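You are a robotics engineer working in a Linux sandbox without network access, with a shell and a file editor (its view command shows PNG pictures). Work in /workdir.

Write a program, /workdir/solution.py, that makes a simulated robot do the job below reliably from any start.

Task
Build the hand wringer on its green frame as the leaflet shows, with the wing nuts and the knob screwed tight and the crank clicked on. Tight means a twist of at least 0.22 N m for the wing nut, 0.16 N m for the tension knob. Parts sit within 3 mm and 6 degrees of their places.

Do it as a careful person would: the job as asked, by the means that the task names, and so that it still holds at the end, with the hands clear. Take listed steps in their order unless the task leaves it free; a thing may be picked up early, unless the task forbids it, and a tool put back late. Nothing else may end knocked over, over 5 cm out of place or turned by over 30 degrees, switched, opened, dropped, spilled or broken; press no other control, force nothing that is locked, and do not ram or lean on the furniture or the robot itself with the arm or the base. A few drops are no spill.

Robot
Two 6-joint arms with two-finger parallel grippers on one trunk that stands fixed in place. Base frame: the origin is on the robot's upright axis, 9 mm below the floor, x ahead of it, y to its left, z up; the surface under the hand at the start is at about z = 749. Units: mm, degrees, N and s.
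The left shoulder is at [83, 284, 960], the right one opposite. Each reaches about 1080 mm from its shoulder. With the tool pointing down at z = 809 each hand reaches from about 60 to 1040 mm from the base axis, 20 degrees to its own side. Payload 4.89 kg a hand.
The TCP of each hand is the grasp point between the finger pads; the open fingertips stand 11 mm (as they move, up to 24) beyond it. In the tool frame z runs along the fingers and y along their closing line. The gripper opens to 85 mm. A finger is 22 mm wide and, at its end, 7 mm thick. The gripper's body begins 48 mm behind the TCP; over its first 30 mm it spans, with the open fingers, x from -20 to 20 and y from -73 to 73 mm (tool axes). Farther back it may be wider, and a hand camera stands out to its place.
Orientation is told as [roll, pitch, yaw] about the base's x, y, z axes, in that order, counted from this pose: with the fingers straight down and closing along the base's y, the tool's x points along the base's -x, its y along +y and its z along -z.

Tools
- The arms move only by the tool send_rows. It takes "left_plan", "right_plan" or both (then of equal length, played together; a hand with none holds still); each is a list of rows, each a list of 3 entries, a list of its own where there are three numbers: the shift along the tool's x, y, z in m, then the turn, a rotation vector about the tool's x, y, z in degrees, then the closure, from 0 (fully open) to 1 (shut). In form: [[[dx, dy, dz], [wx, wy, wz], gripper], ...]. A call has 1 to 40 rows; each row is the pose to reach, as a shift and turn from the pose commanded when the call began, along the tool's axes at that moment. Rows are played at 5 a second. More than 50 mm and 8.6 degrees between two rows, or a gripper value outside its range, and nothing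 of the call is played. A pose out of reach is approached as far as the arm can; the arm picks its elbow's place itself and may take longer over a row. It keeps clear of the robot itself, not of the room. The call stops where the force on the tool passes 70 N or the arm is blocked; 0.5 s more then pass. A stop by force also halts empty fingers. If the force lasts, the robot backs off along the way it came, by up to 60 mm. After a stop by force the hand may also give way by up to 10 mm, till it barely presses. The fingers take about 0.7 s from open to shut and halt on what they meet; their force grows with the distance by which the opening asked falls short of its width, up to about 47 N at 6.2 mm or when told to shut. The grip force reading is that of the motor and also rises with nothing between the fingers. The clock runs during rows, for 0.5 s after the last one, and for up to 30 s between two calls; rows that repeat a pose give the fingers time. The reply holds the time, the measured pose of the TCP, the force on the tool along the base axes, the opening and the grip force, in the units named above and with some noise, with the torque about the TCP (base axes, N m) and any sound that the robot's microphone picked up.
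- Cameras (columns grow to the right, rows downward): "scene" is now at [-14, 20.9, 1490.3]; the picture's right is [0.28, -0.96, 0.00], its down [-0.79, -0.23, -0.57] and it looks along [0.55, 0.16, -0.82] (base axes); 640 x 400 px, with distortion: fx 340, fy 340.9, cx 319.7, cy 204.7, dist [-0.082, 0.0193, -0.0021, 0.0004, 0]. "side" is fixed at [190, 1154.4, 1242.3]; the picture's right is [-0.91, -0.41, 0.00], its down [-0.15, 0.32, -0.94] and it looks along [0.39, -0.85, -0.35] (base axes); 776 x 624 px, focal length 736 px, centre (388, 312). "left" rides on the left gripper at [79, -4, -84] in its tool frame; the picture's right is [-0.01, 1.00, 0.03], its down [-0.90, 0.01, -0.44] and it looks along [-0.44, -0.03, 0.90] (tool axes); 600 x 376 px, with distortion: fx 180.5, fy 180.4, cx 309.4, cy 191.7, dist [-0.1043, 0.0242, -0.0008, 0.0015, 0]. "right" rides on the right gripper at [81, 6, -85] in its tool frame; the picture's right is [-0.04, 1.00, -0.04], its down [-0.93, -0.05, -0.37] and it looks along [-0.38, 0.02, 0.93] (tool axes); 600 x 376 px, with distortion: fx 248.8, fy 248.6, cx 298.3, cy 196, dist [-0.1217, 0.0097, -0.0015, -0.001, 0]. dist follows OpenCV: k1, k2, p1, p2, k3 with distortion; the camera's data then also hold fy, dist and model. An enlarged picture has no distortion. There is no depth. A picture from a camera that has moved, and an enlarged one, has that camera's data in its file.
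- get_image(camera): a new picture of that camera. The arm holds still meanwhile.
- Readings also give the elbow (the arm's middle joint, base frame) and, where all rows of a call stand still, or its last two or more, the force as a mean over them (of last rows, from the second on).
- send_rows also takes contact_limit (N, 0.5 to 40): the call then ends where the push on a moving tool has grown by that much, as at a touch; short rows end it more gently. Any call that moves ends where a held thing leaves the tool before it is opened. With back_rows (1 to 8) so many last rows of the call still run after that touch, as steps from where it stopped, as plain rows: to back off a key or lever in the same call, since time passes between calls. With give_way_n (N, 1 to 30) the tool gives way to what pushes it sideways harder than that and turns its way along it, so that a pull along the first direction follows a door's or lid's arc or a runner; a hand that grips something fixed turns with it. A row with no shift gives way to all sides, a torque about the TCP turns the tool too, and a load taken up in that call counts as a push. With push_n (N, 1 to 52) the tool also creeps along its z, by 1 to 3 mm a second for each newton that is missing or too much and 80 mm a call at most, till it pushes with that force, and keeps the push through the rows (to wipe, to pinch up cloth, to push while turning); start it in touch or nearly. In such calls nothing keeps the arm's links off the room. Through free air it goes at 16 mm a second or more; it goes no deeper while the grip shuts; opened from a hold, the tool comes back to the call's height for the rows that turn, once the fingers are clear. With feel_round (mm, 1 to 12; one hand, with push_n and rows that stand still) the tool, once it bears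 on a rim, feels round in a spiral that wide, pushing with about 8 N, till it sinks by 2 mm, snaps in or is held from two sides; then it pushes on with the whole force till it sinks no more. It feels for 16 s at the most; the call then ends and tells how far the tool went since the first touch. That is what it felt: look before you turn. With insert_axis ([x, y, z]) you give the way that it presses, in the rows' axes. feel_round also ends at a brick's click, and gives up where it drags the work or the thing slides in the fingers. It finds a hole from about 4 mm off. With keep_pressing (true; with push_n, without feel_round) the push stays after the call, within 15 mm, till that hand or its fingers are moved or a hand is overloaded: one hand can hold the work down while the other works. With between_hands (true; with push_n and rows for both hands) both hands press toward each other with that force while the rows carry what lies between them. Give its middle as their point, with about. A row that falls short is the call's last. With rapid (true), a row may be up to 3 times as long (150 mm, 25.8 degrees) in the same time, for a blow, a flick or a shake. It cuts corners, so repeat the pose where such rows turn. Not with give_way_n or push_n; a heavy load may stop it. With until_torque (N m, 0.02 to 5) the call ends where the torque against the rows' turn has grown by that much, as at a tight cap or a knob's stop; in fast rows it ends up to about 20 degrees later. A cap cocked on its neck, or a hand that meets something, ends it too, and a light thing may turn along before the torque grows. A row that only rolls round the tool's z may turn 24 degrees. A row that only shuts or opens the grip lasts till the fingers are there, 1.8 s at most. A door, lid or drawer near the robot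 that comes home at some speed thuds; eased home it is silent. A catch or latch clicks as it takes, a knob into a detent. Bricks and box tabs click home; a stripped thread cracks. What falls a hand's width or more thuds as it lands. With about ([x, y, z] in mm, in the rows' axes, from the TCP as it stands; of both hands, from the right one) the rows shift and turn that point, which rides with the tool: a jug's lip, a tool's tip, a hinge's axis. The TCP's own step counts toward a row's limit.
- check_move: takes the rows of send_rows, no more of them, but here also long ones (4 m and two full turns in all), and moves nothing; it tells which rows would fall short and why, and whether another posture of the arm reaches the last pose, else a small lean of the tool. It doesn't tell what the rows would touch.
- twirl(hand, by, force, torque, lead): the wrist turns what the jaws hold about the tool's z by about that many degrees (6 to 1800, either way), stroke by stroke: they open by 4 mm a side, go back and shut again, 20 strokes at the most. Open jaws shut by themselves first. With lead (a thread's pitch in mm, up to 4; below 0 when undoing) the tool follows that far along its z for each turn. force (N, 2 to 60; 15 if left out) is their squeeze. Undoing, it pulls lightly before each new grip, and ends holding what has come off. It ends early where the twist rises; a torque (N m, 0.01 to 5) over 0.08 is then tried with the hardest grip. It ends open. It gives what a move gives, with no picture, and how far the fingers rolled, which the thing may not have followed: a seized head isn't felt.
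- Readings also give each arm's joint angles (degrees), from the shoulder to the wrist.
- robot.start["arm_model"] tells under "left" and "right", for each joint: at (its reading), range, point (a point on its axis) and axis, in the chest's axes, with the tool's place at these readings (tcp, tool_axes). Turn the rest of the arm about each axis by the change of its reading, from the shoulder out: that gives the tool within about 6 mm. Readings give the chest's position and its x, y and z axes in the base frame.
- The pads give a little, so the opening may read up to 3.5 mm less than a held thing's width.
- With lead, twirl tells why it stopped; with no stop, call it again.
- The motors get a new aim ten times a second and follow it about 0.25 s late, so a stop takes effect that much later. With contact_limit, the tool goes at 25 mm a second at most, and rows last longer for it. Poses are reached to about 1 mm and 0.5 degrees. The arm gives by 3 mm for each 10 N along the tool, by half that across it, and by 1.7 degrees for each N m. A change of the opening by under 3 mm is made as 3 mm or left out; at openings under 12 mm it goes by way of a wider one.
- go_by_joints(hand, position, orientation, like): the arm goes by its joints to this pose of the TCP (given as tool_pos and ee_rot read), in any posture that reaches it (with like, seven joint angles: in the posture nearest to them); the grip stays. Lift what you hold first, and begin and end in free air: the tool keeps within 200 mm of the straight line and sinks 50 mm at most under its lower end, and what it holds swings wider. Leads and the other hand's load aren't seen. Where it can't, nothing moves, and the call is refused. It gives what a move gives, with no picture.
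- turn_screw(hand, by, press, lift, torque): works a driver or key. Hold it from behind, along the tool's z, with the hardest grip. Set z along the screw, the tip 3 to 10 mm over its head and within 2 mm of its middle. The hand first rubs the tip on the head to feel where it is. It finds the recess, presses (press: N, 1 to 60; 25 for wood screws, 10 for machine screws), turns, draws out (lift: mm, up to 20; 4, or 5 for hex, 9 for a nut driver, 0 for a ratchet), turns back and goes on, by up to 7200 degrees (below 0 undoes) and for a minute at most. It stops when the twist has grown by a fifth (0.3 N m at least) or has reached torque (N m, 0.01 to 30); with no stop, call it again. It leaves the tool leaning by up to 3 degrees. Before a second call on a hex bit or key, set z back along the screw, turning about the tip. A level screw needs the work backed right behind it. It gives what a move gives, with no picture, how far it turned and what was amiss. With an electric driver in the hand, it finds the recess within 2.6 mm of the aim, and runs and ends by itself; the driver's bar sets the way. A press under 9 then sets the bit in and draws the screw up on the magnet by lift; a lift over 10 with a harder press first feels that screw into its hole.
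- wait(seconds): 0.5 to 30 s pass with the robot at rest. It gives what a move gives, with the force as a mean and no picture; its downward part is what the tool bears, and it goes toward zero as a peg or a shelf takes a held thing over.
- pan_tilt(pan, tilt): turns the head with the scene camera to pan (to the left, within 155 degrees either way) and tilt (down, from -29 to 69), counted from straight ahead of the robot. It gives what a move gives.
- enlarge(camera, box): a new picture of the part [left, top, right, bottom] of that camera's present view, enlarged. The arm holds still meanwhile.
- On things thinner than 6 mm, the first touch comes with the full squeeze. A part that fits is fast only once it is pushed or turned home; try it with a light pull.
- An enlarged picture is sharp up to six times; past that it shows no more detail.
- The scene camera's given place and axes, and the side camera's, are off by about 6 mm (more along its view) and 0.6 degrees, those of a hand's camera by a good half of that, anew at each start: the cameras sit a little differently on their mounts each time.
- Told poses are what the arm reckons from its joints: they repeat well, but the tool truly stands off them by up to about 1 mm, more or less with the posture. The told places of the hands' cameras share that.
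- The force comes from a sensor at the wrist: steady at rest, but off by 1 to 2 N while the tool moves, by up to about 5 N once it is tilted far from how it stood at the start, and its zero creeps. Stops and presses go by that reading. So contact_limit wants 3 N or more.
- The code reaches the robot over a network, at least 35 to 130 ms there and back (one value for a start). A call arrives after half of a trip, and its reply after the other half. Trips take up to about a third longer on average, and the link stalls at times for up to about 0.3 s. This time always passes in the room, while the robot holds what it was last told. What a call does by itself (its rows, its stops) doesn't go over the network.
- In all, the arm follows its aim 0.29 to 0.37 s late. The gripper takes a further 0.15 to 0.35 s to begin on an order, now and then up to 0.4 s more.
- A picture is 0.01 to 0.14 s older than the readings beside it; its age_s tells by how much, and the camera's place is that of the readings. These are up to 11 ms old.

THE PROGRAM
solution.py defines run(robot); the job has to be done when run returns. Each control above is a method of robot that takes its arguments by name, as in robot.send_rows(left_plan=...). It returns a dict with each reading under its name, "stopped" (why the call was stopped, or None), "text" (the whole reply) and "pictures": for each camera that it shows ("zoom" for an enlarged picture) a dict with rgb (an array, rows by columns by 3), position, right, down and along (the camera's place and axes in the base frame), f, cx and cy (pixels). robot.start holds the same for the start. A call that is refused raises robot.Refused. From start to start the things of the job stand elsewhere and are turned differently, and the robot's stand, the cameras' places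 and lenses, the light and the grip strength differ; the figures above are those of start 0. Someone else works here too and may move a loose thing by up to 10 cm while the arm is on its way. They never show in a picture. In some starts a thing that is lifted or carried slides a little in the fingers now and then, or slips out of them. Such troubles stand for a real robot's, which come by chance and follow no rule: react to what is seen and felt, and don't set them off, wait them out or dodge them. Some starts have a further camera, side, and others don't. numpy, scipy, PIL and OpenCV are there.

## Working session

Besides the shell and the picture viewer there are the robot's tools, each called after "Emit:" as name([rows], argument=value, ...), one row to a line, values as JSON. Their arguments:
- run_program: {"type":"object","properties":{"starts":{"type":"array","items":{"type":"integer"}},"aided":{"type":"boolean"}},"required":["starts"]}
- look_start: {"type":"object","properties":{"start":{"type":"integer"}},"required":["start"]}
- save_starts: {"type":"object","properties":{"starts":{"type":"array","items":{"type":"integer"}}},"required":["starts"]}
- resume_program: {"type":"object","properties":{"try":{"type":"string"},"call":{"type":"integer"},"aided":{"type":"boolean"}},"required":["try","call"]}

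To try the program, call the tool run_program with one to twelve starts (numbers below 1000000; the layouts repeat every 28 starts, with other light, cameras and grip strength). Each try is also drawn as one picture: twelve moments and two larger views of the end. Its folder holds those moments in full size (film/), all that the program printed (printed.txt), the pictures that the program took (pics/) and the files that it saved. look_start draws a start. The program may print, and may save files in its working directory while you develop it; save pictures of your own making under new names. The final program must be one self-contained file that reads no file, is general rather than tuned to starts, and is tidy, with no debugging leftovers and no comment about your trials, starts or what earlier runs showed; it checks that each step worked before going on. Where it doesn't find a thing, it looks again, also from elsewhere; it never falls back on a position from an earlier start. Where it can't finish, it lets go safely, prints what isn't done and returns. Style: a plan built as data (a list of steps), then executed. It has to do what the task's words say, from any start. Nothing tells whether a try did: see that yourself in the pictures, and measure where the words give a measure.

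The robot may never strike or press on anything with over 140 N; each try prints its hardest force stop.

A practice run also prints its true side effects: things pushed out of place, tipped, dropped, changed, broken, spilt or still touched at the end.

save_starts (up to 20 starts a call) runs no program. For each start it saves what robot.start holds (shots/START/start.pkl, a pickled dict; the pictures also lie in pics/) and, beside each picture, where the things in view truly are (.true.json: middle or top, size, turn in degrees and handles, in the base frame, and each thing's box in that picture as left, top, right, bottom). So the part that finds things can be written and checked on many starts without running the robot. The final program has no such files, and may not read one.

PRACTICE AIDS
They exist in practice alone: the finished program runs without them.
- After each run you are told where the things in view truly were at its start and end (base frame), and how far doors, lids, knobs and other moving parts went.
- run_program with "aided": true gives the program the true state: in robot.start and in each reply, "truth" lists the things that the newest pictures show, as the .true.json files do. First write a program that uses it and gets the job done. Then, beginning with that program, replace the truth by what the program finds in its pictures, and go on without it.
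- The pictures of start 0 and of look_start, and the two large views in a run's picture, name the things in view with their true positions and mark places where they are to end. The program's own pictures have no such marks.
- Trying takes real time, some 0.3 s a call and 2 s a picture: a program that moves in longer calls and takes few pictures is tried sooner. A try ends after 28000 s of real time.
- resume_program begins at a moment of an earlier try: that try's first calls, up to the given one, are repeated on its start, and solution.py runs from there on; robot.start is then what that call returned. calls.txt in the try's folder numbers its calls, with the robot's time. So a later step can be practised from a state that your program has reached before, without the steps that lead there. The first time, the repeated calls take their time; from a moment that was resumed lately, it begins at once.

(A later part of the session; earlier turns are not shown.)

```bash
cd /workdir && sed -n 1880,2424p solution.py
```

```text
    def draw_out(self, thing):
        """Pinches a cramped thing any way round and draws it to an open spot; returns whether there was a way."""
        spots = [spot for spot in self.free_spots(thing) if np.linalg.norm(spot - thing.centre[:2]) > 80]
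        goals, plans = np.array([spot for spot in spots if self.is_open(spot, thing)] or spots), []
        ways = [(grasp.cost + strain(arm, thing.pose @ grasp.pose), arm, grasp)
                for grasp in rough_grasps(thing) for arm in self.arms]
        for cost, arm, grasp in sorted(ways, key=lambda way: way[0]):
            hover = self.hover(arm, thing, thing.pose @ grasp.pose, grasp.opening, 1.5) if cost < math.inf else None
            if hover is not None:
                steps, far = self.way_out(arm, Load(thing, grasp, inv(grasp.pose)), goals)
                plans += [(far, arm, grasp, hover, steps)] * bool(steps)
                if far <= 20 or len(plans) > 9:
                    break
        if not plans:
            return False
        far, arm, grasp, hover, steps = min(plans, key=lambda plan: plan[0])
        tool = thing.pose @ grasp.pose
        self.go(arm, hover, grasp.opening)
        if self.locate(arm, thing):
            tool = shift(*(thing.pose @ grasp.pose - tool)[:2, 3]) @ tool
            thing.state = "lost"
            arm.move(backed(tool, 42))
            arm.feel_to(tool, 6, 5)
            arm.set_gap(breadths(thing).min() - 2.5 if thing.kind in (PALE, DARK) else 0)      # a finger can wedge between horns
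            if arm.gap > 1.5:
                arm.follow([step @ arm.aim for step in steps], contact_limit=12)
            thing.pose = arm.pose @ inv(grasp.pose)
            arm.set_gap(max(grasp.opening, arm.gap + 8))
            arm.retreat(70)
        self.things.remove(thing)
        self.find_again(thing.kind, thing.centre)
        return True

    def in_the_way(self, thing):
        """The fewest of the loose parts round the thing without which a hand would have room to take it."""
        grasps = {grasp for _, setting, _ in turnings(thing.kind) for grasp in setting}
        ways = [Way(0, arm, grasp) for arm in self.arms for grasp in grasps]
        near = sorted((other for other in self.things if other.state == "loose" and other is not thing and other.kind.others),
                      key=lambda other: distance(other.kind.shape, other.pose, thing.kind.shape, thing.pose, 300))[:4]
        cleared = copy.copy(self)
        for group in (group for size in range(4) for group in itertools.combinations(near, size)):
            cleared.things = [other for other in self.things if other not in group]
            if next(cleared.takes(thing, thing.pose, ways), None):
                return group
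        return ()

    def rearrange(self, things, ways):
        """Moves one of the things so that it can be taken in one of the ways, or else moves a part out of its way."""
        def aims():
            for thing in things:
                yield thing, lambda rest: next(self.takes(thing, rest, ways), None), turnings(thing.kind)
            for thing in things:
                for other in self.in_the_way(thing):
                    yield other, lambda rest: apart(rest, thing.pose)[0] > 200 + other.kind.shape.radius, turnings(other.kind)[:1]
        for thing, suits, faces in aims():
            move = self.relay(thing, suits, faces)
            if move:
                way, thing.pose, rest = move
                self.pick(way.arm, thing, way.grasp)
                self.set_down(way.arm, rest)
                if not self.locate(way.arm, thing):
                    self.things.remove(thing)
                    self.find_again(thing.kind, thing.centre)
                return
        if not any(self.draw_out(thing) for thing in things):
            for thing, other in itertools.product(things, self.things):      # they or their neighbours may lie otherwise
                if other.state == "loose" and distance(thing.kind.shape, thing.pose, other.kind.shape, other.pose, 5) < 5:
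                    other.state = "lost"
            raise Trouble("there is no room to take the " + things[0].kind.name)

    def fetch(self, kind, ways):
        """Gets a part of this kind into a hand in one of the ways, and returns that way."""
        if not ways:
            raise Trouble("no hand gets to the place of the " + kind.name)
        for _ in range(5):
            if not self.of(kind, "loose") and not self.find_again(kind, self.frame.centre):
                raise Stubborn("no %s is in sight" % kind.name)
            things = [thing for thing in self.of(kind, "loose") if thing.caught] or self.of(kind, "loose")
            steady = [thing for thing in things if not is_rolled(kind, thing.pose)]
            direct = [(thing, *take) for thing in steady for take in itertools.islice(self.takes(thing, thing.pose, ways), 1)]
            if direct:
                thing, way, thing.pose, _ = min(direct, key=lambda d: d[3])
                self.pick(way.arm, thing, way.grasp)
                return way
            self.rearrange(things, ways)
        raise Trouble("the %s does not come to lie as it should" % kind.name)

    def free_hand(self, arm):
        """After some trouble: sets down what the hand still holds, and gets it clear of everything."""
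        load, arm.load = arm.load, None
        arm.follow([arm.aim], 0 if load else None, settle=3)
        if load and arm.gap > 1.5:
            arm.load, load.gap, load.grasp, thing = load, arm.gap, Grasp(inv(load.pose), arm.gap), load.thing
            lay_well = thing.kind is not NUT and thing.corners[:, 2].min() < self.table + 7
            rests = itertools.chain([thing.pose] * bool(lay_well), self.rests(thing, thing.kind.faces[0]))
            self.set_down(arm, next((rest for rest in rests if self.can_put(arm, thing, rest, load.grasp, arm.aim)), thing.pose))
            if self.inspect(thing) <= 0:
                thing.state = "lost"
            return
        if load:
            load.thing.pose, load.thing.state = arm.pose @ load.pose, "lost"
        elif arm.closure == 1 and arm.gap > 1.5:
            arm.set_gap(arm.gap + 12)
        if not self.is_clear(arm, [arm.aim], FULL_GAP, 8):
            arm.feel_to(backed(arm.aim, 50), 15, 5)

    def leave_load(self, arm):
        """Lowers what the hand still holds till something bears it, and lets go."""
        if arm.load:
            arm.feel_to(lifted(arm.aim, self.table - arm.aim[2, 3]), 5, 5)
            self.let_go(arm, "lost")


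# ---------------------------------------------------------------- the fitting of the parts

AROUND = tuple(shift(*turn(z=angle)[:3, 0] * radius)
               for radius, angles in ((1.1, (0, 180, 90, 270)), (1.6, (45, 225, 135, 315)), (2.4, range(0, 360, 60)))
               for angle in angles)
LENGTHWISE = (shift(y=2), shift(y=-2), shift(x=1.2), shift(x=-1.2), turn(z=0.8), turn(z=-0.8), shift(y=4), shift(y=-4))


@dataclass
class Step:
    kind: Kind
    seat: np.ndarray          # the part's place, in the frame's axes
    entry: float              # how far from its place it comes to its guides
    put: str = "lower"        # the skill that puts it on
    secure: tuple = ()        # the skills that then make it fast
    back: tuple = (0, 0, 1)   # the direction from which it comes
    slide: float = 0.0        # how far it may be left to slide down its guides
    near: float = 2.2         # how near to its place it has to come before it meets something
    nudges: tuple = AROUND    # what to try where it catches on the way
    thread: float = 0.0       # how far above its place its thread begins
    twist: float = 0.0        # with which it is tight, N m


def pose_in_guides(pictures, step, seat, screens):
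    """The best fit, with its support, of the step's part anywhere on its way to the seat."""
    shape, back = step.kind.shape, np.array(step.back)
    twists = [turn(*back * angle) for angle in range(0, 360 // len(step.kind.twins), 12)] if step.secure else [UPRIGHT]
    tilts = [UPRIGHT] + [turn(*25 * axis) for axis in (X, -X, Y, -Y) if step.thread]
    guesses = sorted((seat @ shift(*back * way) @ twist @ tilt
                      for way in np.arange(0, step.entry + 6, 3) for twist in twists for tilt in tilts),
                     key=lambda pose: -sum(promise(picture, shape, inv(picture.pose) @ pose, screens) for picture in pictures))
    fits = [refine(pictures, shape, guess, (3, 3, 3, 6, 6, 6), reaches, screens, seat)
            for guess in [seat] + guesses[:5] for reaches in ((2, 1, 0.6), (8, 6, 4, 3, 2, 1, 0.6))]
    return max(fits, key=lambda fit: fit[1] * sum(evidence(picture, shape, fit[0], screens) for picture in pictures))


def is_home(step, pose):
    """Whether a part at this pose, in its seat's axes, is in its place, or is set to be made fast there."""
    shape, back = step.kind.shape, np.array(step.back)
    if step.secure:
        return np.linalg.norm(pose[:3, 3] * (back == 0)) < 2.5 and back @ pose[:3, :3] @ back > 0.99
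    longest = np.eye(3)[np.argmax(shape.high - shape.low)]
    ends = [shape.centre + side * longest * (shape.high - shape.low) for side in pm(0.3)]
    return np.linalg.norm(apply(pose - UPRIGHT, ends if step.kind in (SPRING, *ROLLERS) else shape.corners), axis=1).max() < 3.2


class Builder(Handler):
    def ways_down(self, step):
        """The ways to lower the part toward its seat, each with the height at which the hand must let go."""
        seat, ways, spare = self.frame.pose @ step.seat, [], self.of(step.kind, "loose")
        for arm, grasp in itertools.product(self.arms, step.kind.holds):
            reached = None
            for height in np.r_[step.entry + 60, np.arange(step.entry + 15, step.slide, -12), np.arange(step.slide, -1, -2)]:
                if not self.is_clear(arm, [lifted(seat, height) @ grasp.pose], grasp.opening, 2.0, skip=spare):
                    break
                reached = height
            if reached is not None and reached <= step.slide:
                cost = grasp.cost + reached / 7 + strain(arm, lifted(seat, reached) @ grasp.pose)
                ways.append(Way(cost, arm, grasp, lifted(seat, step.entry + 15), step.seat, reached))
        return ways

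    def ways_along(self, kind, seats, path, ease=13):
        """The ways to hold the part in which it can be led along path(seat), each with the best seat for it."""
        ways = []
        for arm, grasp in itertools.product(self.arms, kind.holds):
            tools = [[self.frame.pose @ pose @ grasp.pose for pose in path(seat)] for seat in seats]
            costs = [max(strain(arm, tool) for tool in way) for way in tools]
            for k in np.argsort(costs):
                if costs[k] < math.inf and self.is_clear(arm, tools[k], grasp.width + ease, 2.0, skip=self.of(kind, "loose")):
                    ways.append(Way(grasp.cost + costs[k], arm, grasp, tools[k][0] @ inv(grasp.pose), seats[k]))
                    break
        return ways

    def sight(self, arm, points):
        """Measures the load and the frame in one picture; returns the frame's pose as this hand sees it."""
        picture = self.measure_load(arm, [points])
        screens = self.screens(picture, arm, self.frame) + [(arm.load.thing.kind.shape, picture.tool @ arm.load.pose)]
        pose, support = refine([picture], FRAME.shape, self.frame.pose, (1, 1, 0.7, 0.05, 0.05, 0.1), (2, 1, 0.6), screens)
        return pose if support > 0.4 else self.frame.pose

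    def feed(self, arm, step, seat, end, near):
        """Leads the load into its guides, from the entry toward the end (both are distances from the seat), till it
        meets something. Where that is not yet near, it is nudged, first the way that it was pushed aside, and tried
        again. Returns the distance reached."""
        load, back, start = arm.load, np.array(step.back), step.entry + 4
        limit = 4.5 if load.thing.kind.shape.radius > 62 else 10

        def at(way):
            return load.tool_at(seat @ shift(*back * way) @ nudge)
        untried, best, yieldings = [UPRIGHT], math.inf, 0
        while untried:
            nudge, ways = untried.pop(0), [start]
            while ways[-1] > end:
                ways.append(max(end, ways[-1] - (5 if 30 < ways[-1] < step.entry - 10 else 1.8)))
            tools = [at(way) for way in ways[::4] if way > near]
            if apart(nudge, UPRIGHT)[0] > 4.5 or not self.is_clear(arm, tools, arm.gap, -1.0):
                continue
            arm.settle_at(at(start))
            arm.follow([at(way) for way in ways[1:]], contact_limit=limit)
            place = (inv(seat) @ arm.pose @ load.pose)[:3, 3]
            reached, aside = back @ place, (place - nudge[:3, 3]) * (back == 0)
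            if reached < near:
                return reached
            if reached < best - 2.2:
                untried, best = [nudge @ further for further in step.nudges], reached
            if np.linalg.norm(aside) > 1 and yieldings < 4:
                untried, yieldings = [shift(*1.4 * aside) @ nudge] + untried, yieldings + 1
            start = min(start, reached + 4)
            arm.move(at(start), 5)
            self.measure_load(arm)
        arm.move(shift(*seat[:3, :3] @ back * (step.entry + 15 - start)) @ arm.aim, 10)
        raise Trouble("the %s does not go in as it is held" % step.kind.name)

    def sits(self, arm, thing, seat):
        """Whether the hand's camera shows the thing in this place."""
        shape = thing.kind.shape
        picture = arm.look(apply(seat, shape.corners))
        screens = self.screens(picture, arm, thing)
        ray = unit(apply(seat, shape.centre) - picture.pose[:3, 3])
        pose, support = refine([picture], shape, seat, (1, 1, 0.3, 0.3, 0.3, 0.5), (2.5, 1.5, 1, 0.6), screens, seat,
                               shake=thing.kind in ROLLERS)
        off = np.linalg.norm(np.cross(apply(pose - seat, shape.corners), ray), axis=1).max()
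        on_a_rib = thing.kind is PAN and (pose - seat)[2, 3] > 0.6
        if support < 0.6 - thing.kind.ragged or off > 3 or on_a_rib:
            return False
        thing.pose = seat
        return True

    def shows(self, arm, thing, step):
        return (self.stands if step.thread else self.sits)(arm, thing, self.frame.pose @ step.seat)

    def confirm(self, arm, thing, step):
        if not self.shows(arm, thing, step):
            thing.state = "lost"
            raise Trouble("the %s does not show in its place" % thing.kind.name)

    def lower(self, step):
        """Lowers a part into its guides, from above."""
        way = self.fetch(step.kind, self.ways_down(step))
        arm, load, seat = way.arm, way.arm.load, self.frame.pose @ step.seat
        self.bring(arm, way.goal)
        mouth = apply(lifted(seat, step.entry - 15), step.kind.shape.corners)
        seen = self.sight(arm, mouth + np.sign(mouth - mouth.mean(0)) * 15) @ step.seat
        reached = self.feed(arm, step, seen, way.release or -2, step.slide + 14 if way.release else step.near)
< truncated lines 259-290 >
...a nut or a screw, and its tool's poses on the way down, with the wrist wound up."""
        choices = []
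        for arm, twin in itertools.product(arms, thing.kind.twins):
            tool = thing.pose @ twin @ thing.kind.wrench.pose
            path = [eased(arm, lifted(tool, height), 4 + height / 4) for height in (45, 25, 0)]
            if all(strain(arm, pose) < math.inf for pose in path):
                course, spin, _ = arm.posture(path[-1])
                choices.append((apart(tool, path[0])[1] - arm.side * course / 30 - spin / 1000, arm, path))
        if not choices:
            raise Trouble("no hand gets over the " + thing.kind.name)
        return min(choices, key=lambda choice: choice[0])[1:]

    def tighten(self, step, thing):
        """Turns a nut or a screw down, stroke by stroke, till the wrist feels well over the twist that it needs."""
        kind, seat = step.kind, self.frame.pose @ step.seat
        grasp, period = kind.wrench, 360 / len(kind.twins)

        def height():
            return thing.pose[2, 3] - seat[2, 3]
        thing.pose = lifted(seat, height()) @ turn(z=heading((inv(seat) @ thing.pose)[:3, 0]))
        arm, path = self.way_over(thing, self.arms)
        self.go(arm, path[0], grasp.opening)
        self.confirm(arm, thing, step)
        arm, path = self.way_over(thing, [arm])
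        self.go(arm, path[1])
        if arm.feel_to(path[2], 7, 5):
            raise Trouble("the fingers do not get round the " + kind.name)
        for stroke in range(20):
            rest, angle = arm.torque[2], arm.spin + 135
            arm.set_gap(0)
            slow = height() - kind.pitch * angle / 360 < 1.5
            seated = arm.roll(angle, 6 if slow else 22.5, kind.pitch, until_torque=0.1)
            while seated and arm.torque[2] - rest < 1.55 * step.twist and arm.spin > -168:
                arm.roll(2)
            tight = arm.torque[2] - rest >= 1.55 * step.twist
            thing.pose = arm.aim @ inv(grasp.pose)
            arm.set_gap(grasp.opening)
            if tight:
                break
            arm.roll(-period * ((168 - arm.spin) // period))
            if stroke % 4 == 1:
                self.confirm(arm, thing, step)
                arm.settle_at(lifted(arm.aim, (thing.pose @ grasp.pose - arm.aim)[2, 3]))
        arm.move(eased(arm, lifted(arm.aim, 50), 15), 15, settle=1)
        self.confirm(arm, thing, step)
        if not tight or height() > 3.5:
            raise Trouble("the %s is not screwed down" % kind.name)

    def hook_on(self, step):
        """Hooks a board onto its pegs aslant, as the rollers leave no room for the hand, and lets it sink flat."""
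        def ways(approach):
            return self.ways_along(step.kind, [lifted(step.seat, step.entry) @ turn(y=slant) for slant in range(18, 30, 2)],
                                   lambda seat: (lifted(seat, 8) @ shift(z=approach), lifted(seat, 8), lifted(seat, -3)), 6)
        way = self.fetch(step.kind, ways(40) + [replace(way, cost=way.cost + 3) for way in ways(18)])
        arm, load = way.arm, way.arm.load
        self.bring(arm, way.goal)
        seat = self.sight(arm, apply(self.frame.pose @ step.seat, step.kind.shape.corners)) @ way.seat
        arm.feel_to(load.tool_at(lifted(seat, 8)), 6, 5)
        arm.settle_at(load.tool_at(lifted(seat, 4)))
        arm.feel_to(load.tool_at(lifted(seat, -5)), 4, 1)
        self.let_go(arm, "fitted", 70, 6)
        if not self.shows(arm, load.thing, step):
            self.press_down(step, load.thing)

    def prod(self, thing, spots, push):
        """Brings a hand's shut fingertips 30 mm before one of the spots; returns the arm and the tool's pose at the spot."""
        turns = [turn(*unit(np.cross(-Z, push) + 0.001 * turn(z=way)[:3, 0]) * lean) @ turn(z=spin) @ DOWN if push[2] else
                 turn(*push * way) @ turn(*np.cross(-Z, push) * lean) @ turn(z=spin) @ DOWN
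                 for way in ((0, 45, 90, 135, 180, 225, 270, 315) if push[2] else (0, -25, 25))
                 for lean in ((15, 30, 45) if push[2] else (35, 45, 52))
                 for spin in heading(self.frame.pose[:3, 0]) + np.array((90, -90))]
        tools = [(arm, shift(*spot) @ T @ shift(z=-fingertip(0))) for arm in self.arms for spot in spots for T in turns]
        for arm, tool in sorted(tools, key=lambda choice: strain(*choice)):
            approach = [shift(*push * -way) @ backed(tool, back) for way, back in ((18, 0), (30, 0), (30, 25), (30, 50))]
            if strain(arm, tool) < math.inf and self.is_clear(arm, [tool], 0, 3, skip=[thing]) \
                    and self.is_clear(arm, approach, 0, 2):
                arm.set_gap(0)
                if self.way_to(arm, shift(*push * -30) @ tool):
                    self.go(arm, shift(*push * -30) @ tool)
                    return arm, tool
        raise Trouble("no hand gets at the " + thing.kind.name)

    def press_down(self, step, thing):
        """Presses a board flat onto its brackets."""
        seat = self.frame.pose @ step.seat
        arm, tool = self.prod(thing, apply(seat, [(-8, 0, 14), (-8, 30, 14), (-8, -30, 14)]), -Z)
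        arm.feel_to(lifted(tool, -5), 8, 2)
        arm.move(lifted(tool, 30), 10)
        arm.retreat()
        self.confirm(arm, thing, step)

    def find_turn(self, thing, shape, seat, angles):
        """The pose of a shape of the thing that is turned by about one of these angles round the grey roller's axis."""
        poses = [seat @ turn(y=angle) for angle in angles]
        views = [(arm, tool) for arm in self.arms
                 for tool in self.viewpoints(arm, apply(seat, shape.centre * Y), 185 + shape.radius, (20, 35, 50))]
        for arm, tool in sorted(views, key=lambda v: apply(inv(seat) @ v[1], v[0].mount[:3, 3])[1] + 10 * strain(*v))[:3]:
            self.go(arm, tool, FULL_GAP)
            picture = arm.look(np.vstack([apply(pose, shape.corners) for pose in poses]))
            screens = self.screens(picture, arm, thing)
            pose, support = max((refine([picture], shape, pose, (0.7, 1, 0.7, 0.1, 6, 0.1), (2, 1.2, 0.7, 0.4), screens, seat)
                                 for pose in poses), key=lambda fit: fit[1])
            if support > 0.5:
                return pose
        raise Trouble("it does not show how the %s is turned" % thing.kind.name)

    def slide_on(self, step):
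        """Slides the crank onto the square, whichever way that is turned."""
        square = self.find_turn(self.of(GREY)[0], SQUARE, self.frame.pose @ step.seat, range(-45, 45, 10))
        seats = [inv(self.frame.pose) @ square @ turn(y=angle) for angle in range(0, 360, 90)]
        way = self.fetch(step.kind, self.ways_along(step.kind, seats, lambda seat: [seat @ shift(y=-y) for y in (40, 20, 0)]))
        self.bring(way.arm, way.goal)
        self.measure_load(way.arm)
        self.feed(way.arm, step, self.frame.pose @ way.seat, 0, 8)
        self.let_go(way.arm, "fitted")

    def press_on(self, step, thing):
        """Pushes on the crank's hub till it clicks, or till it has borne more than any click takes."""
        seat = self.frame.pose @ step.seat
        push = seat[:3, 1] * [1, 1, 0]
        arm, tool = self.prod(thing, apply(seat, [(0, -31, 0)]), push)
        arm.feel_to(tool, 5, 2)
        for _ in range(18):
            home = any(sound in str(arm.reply.get("heard")) for sound in ("snap", "click")) or -arm.force @ push > 52
            if home or (arm.pose - tool)[:3, 3] @ push > 10:
                break
            arm.move(shift(*push * 1.8) @ arm.aim, settle=2)
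        short = (tool - arm.pose)[:3, 3] @ push
        arm.move(shift(*push * -30) @ tool, 5)
        arm.retreat()
        if not home or short > 0.5:
            thing.state = "lost"
            raise Trouble("the crank did not click on")

    def way_round(self, thing, points, push):
        """Brings a hand over the first of the points; returns the arm, and the tool's poses that lead the foremost
        corner of its shut fingertips along them and then away."""
        choices = []
        for out, lean, spin in itertools.product((15, 30, 45), (0, -15, 15, -30), (0, 180)):
            tool = turn(z=heading(self.frame.pose[:3, 0])) @ turn(y=lean) @ turn(x=out) @ turn(z=spin) @ DOWN
            corner = max(apply(tool, box(pm(11), pm(7), (fingertip(0),))), key=lambda point: point @ push)
            path = [shift(*point - corner) @ tool for point in points]
            away = [lifted(path[-5], height) for height in (0, 20, 40, 60, 80)]
            choices += [(strain(arm, path[0]) + strain(arm, path[-1]), arm, path, away) for arm in self.arms]
        for cost, arm, path, away in sorted(choices, key=lambda choice: choice[0]):
            if cost < math.inf and self.is_clear(arm, [lifted(path[0], 25)] + path + away, 0, 8, skip=[thing]):
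                arm.set_gap(0)
                if self.way_to(arm, lifted(path[0], 25)):
                    self.go(arm, lifted(path[0], 25))
                    return arm, path, away
        raise Trouble("no hand gets at the " + thing.kind.name)

    def wind_down(self, step, thing):
        """Pushes the crank's handle round till its arm hangs down, as in the leaflet; beyond that if it springs back."""
        hanging, side, beyond = self.frame.pose @ step.seat @ turn(y=90), 0, 0
        for pushes in range(8):
            thing.pose = self.find_turn(thing, CRANK.shape, hanging, range(0, 360, 4))
            angle = six_of(inv(hanging) @ thing.pose)[4]
            if abs(angle) < 2.2 + pushes / 2:
                return
            side, beyond = np.sign(angle), min(beyond + abs(angle), 15) * (angle * side > 0)
            angles = np.linspace(angle + 15 * side, -beyond * side, int((abs(angle) + beyond) / 4) + 6)
            arm, path, away = self.way_round(thing, [apply(hanging @ turn(y=a), (58, -55, -13 * side)) for a in angles],
                                             side * hanging[:3, 2] - Z)
            stuck = arm.follow(between(arm.aim, path[0], 5) + path[1:], settle=1, contact_limit=25)
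            arm.follow(between(arm.aim, lifted(arm.aim, 80), 20) if stuck else away, settle=1)
        raise Stubborn("the crank is on, but does not come to hang down")

    def is_at(self, thing, step, within=30):
        off = (thing.pose - self.frame.pose @ step.seat)[:3, 3]
        return thing.kind is step.kind and np.linalg.norm(off * [1, 1, 0.2]) < within and off[2] > -25

    def account_for(self, thing, step):
        """Looks for a thing that is not where it should be: in the step's guides if it was near them, then on the table."""
        kind, seat = thing.kind, self.frame.pose @ step.seat
        space = np.vstack([apply(seat @ shift(*way * np.array(step.back)), kind.shape.corners) for way in (0, step.entry)])
        stops = self.round_trip(replace(thing, pose=seat), 3, thing) if self.is_at(thing, step, 80) else ()
        pictures = [arm.look(space) for arm in stops]
        pose, support = pose_in_guides(pictures, step, seat, self.screens(None, but=thing)) if pictures else (seat, 0)
        self.things.remove(thing)
        try:
            in_guides = support > 0.7 - kind.ragged \
                or (not self.find_again(kind, thing.centre) and support > 0.55 - kind.ragged)
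        except Trouble:
            self.things.append(thing)
            raise
        if in_guides and is_home(step, inv(seat) @ pose):
            self.things.append(Thing(kind, pose if step.secure else seat, "fitted"))
        elif in_guides:
            self.things.append(Thing(kind, pose, caught=max(45, step.entry + 15 - (pose - seat)[2, 3])))

    def perform(self, step):
        """Does one step; after trouble it looks how things now stand, and tries again. Returns whether it is done."""
        def placed():
            return [thing for thing in self.of(step.kind, "fitted") if self.is_at(thing, step)]
        troubles = []
        for arm in self.arms:
            arm.barred.clear()
        while len(troubles) < 14 and sum(isinstance(trouble, Stubborn) for trouble in troubles) < 2:
            try:
                for arm in self.arms if troubles else ():
                    self.free_hand(arm)
                for thing in [thing for thing in self.things if thing.state == "lost"]:
                    self.account_for(thing, step)
                if not placed():
                    getattr(self, step.put)(step)
                for skill, thing in itertools.product(step.secure, placed()):
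                    getattr(self, skill)(step, thing)
                if placed():
                    return True
                raise Trouble("it is not in its place")
            except Exception as trouble:
                print("Fitting the %s: %s." % (step.kind.name, trouble))
                troubles.append(trouble)
        return False

    def finish(self):
        """Sets down what is still held, and takes both hands away."""
        for action in (self.free_hand, self.leave_load, lambda arm: self.go(arm, None)):
            for arm in self.arms:
                try:
                    action(arm)
                except Exception as trouble:
                    print("Clearing the %s hand: %s." % (arm.name, trouble))


ENDS = (POST_Y, -POST_Y)
PLAN = [
    Step(PAN, shift(z=8), entry=76, near=1.3, nudges=LENGTHWISE),
    *[Step(PALE, shift(0, y, SLOT_FLOOR), entry=140, slide=74) for y in ENDS],
    Step(GREY, shift(z=GREY_AXIS), entry=126, nudges=LENGTHWISE),
    Step(WHITE, shift(z=WHITE_AXIS), entry=80.5, nudges=(turn(y=7), *LENGTHWISE, turn(y=-7))),
    *[Step(DARK, shift(0, y, 128.3), entry=70, slide=24) for y in ENDS],
    *[Step(SPRING, shift(0, y, 151), entry=47) for y in ENDS],
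    Step(BAR, shift(z=BAR_TOP - 12), entry=19, nudges=LENGTHWISE),
    Step(GUARD, shift(0, 133.7, 50), entry=106,
         nudges=(*AROUND[2:4], UPRIGHT, *AROUND[:8], turn(z=1.5), turn(z=-1.5), *AROUND[8:])),
    Step(BRIDGE, shift(z=POST_TOP), entry=29, nudges=(*AROUND[:4], turn(z=0.8), turn(z=-0.8), *AROUND[4:])),
    *[Step(NUT, shift(x, y, BRIDGE_TOP), entry=16.3, put="start", secure=("tighten",), thread=7.5, twist=0.22)
      for x, y in STUDS],
    Step(KNOB, shift(z=BAR_TOP), entry=27, put="start", secure=("tighten",), thread=6, twist=0.16),
    *[Step(BOARD, turn(z=side) @ shift(60, 0, 80), entry=11.3, put="hook_on") for side in (180, 0)],
    Step(CRANK, shift(0, -120.5, GREY_AXIS), entry=18.5, put="slide_on", secure=("press_on", "wind_down"), back=(0, -1, 0),
         nudges=(*(turn(x=90) @ nudge @ turn(x=-90) for nudge in AROUND), turn(y=5), turn(y=-5)))]


def run(robot):
    builder, steps = Builder(robot), list(PLAN)
    try:
        builder.survey()
        while steps and builder.perform(steps[0]):
            steps.pop(0)
    except Exception as trouble:
        print("Looking round: %s." % trouble)
    builder.finish()
    print("Not finished: %s." % ", ".join(step.kind.name for step in steps) if steps else "The wringer is built.")
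```

View /workdir/runs/052_start312/film.png

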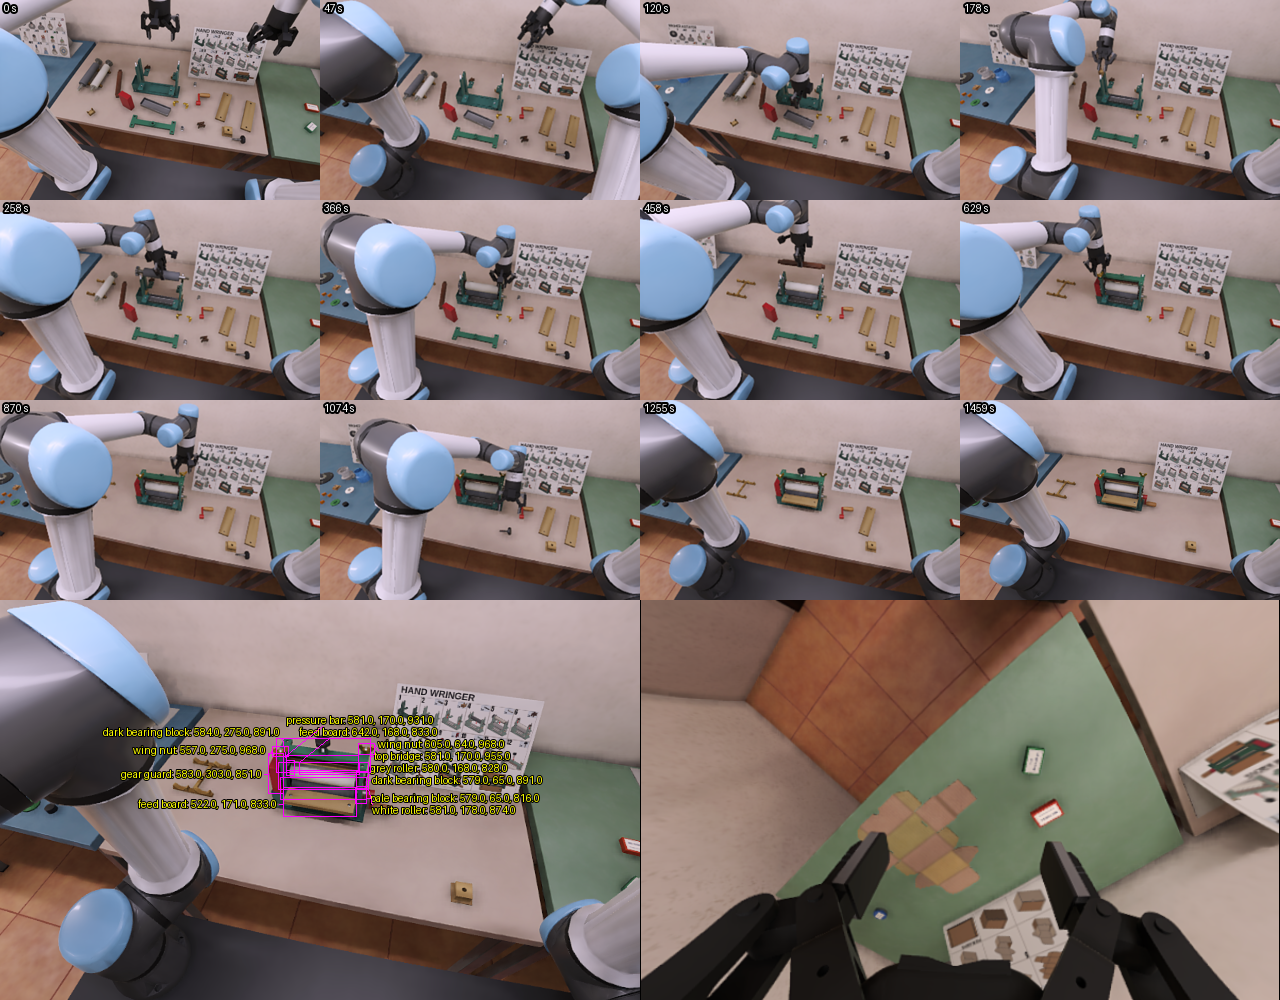

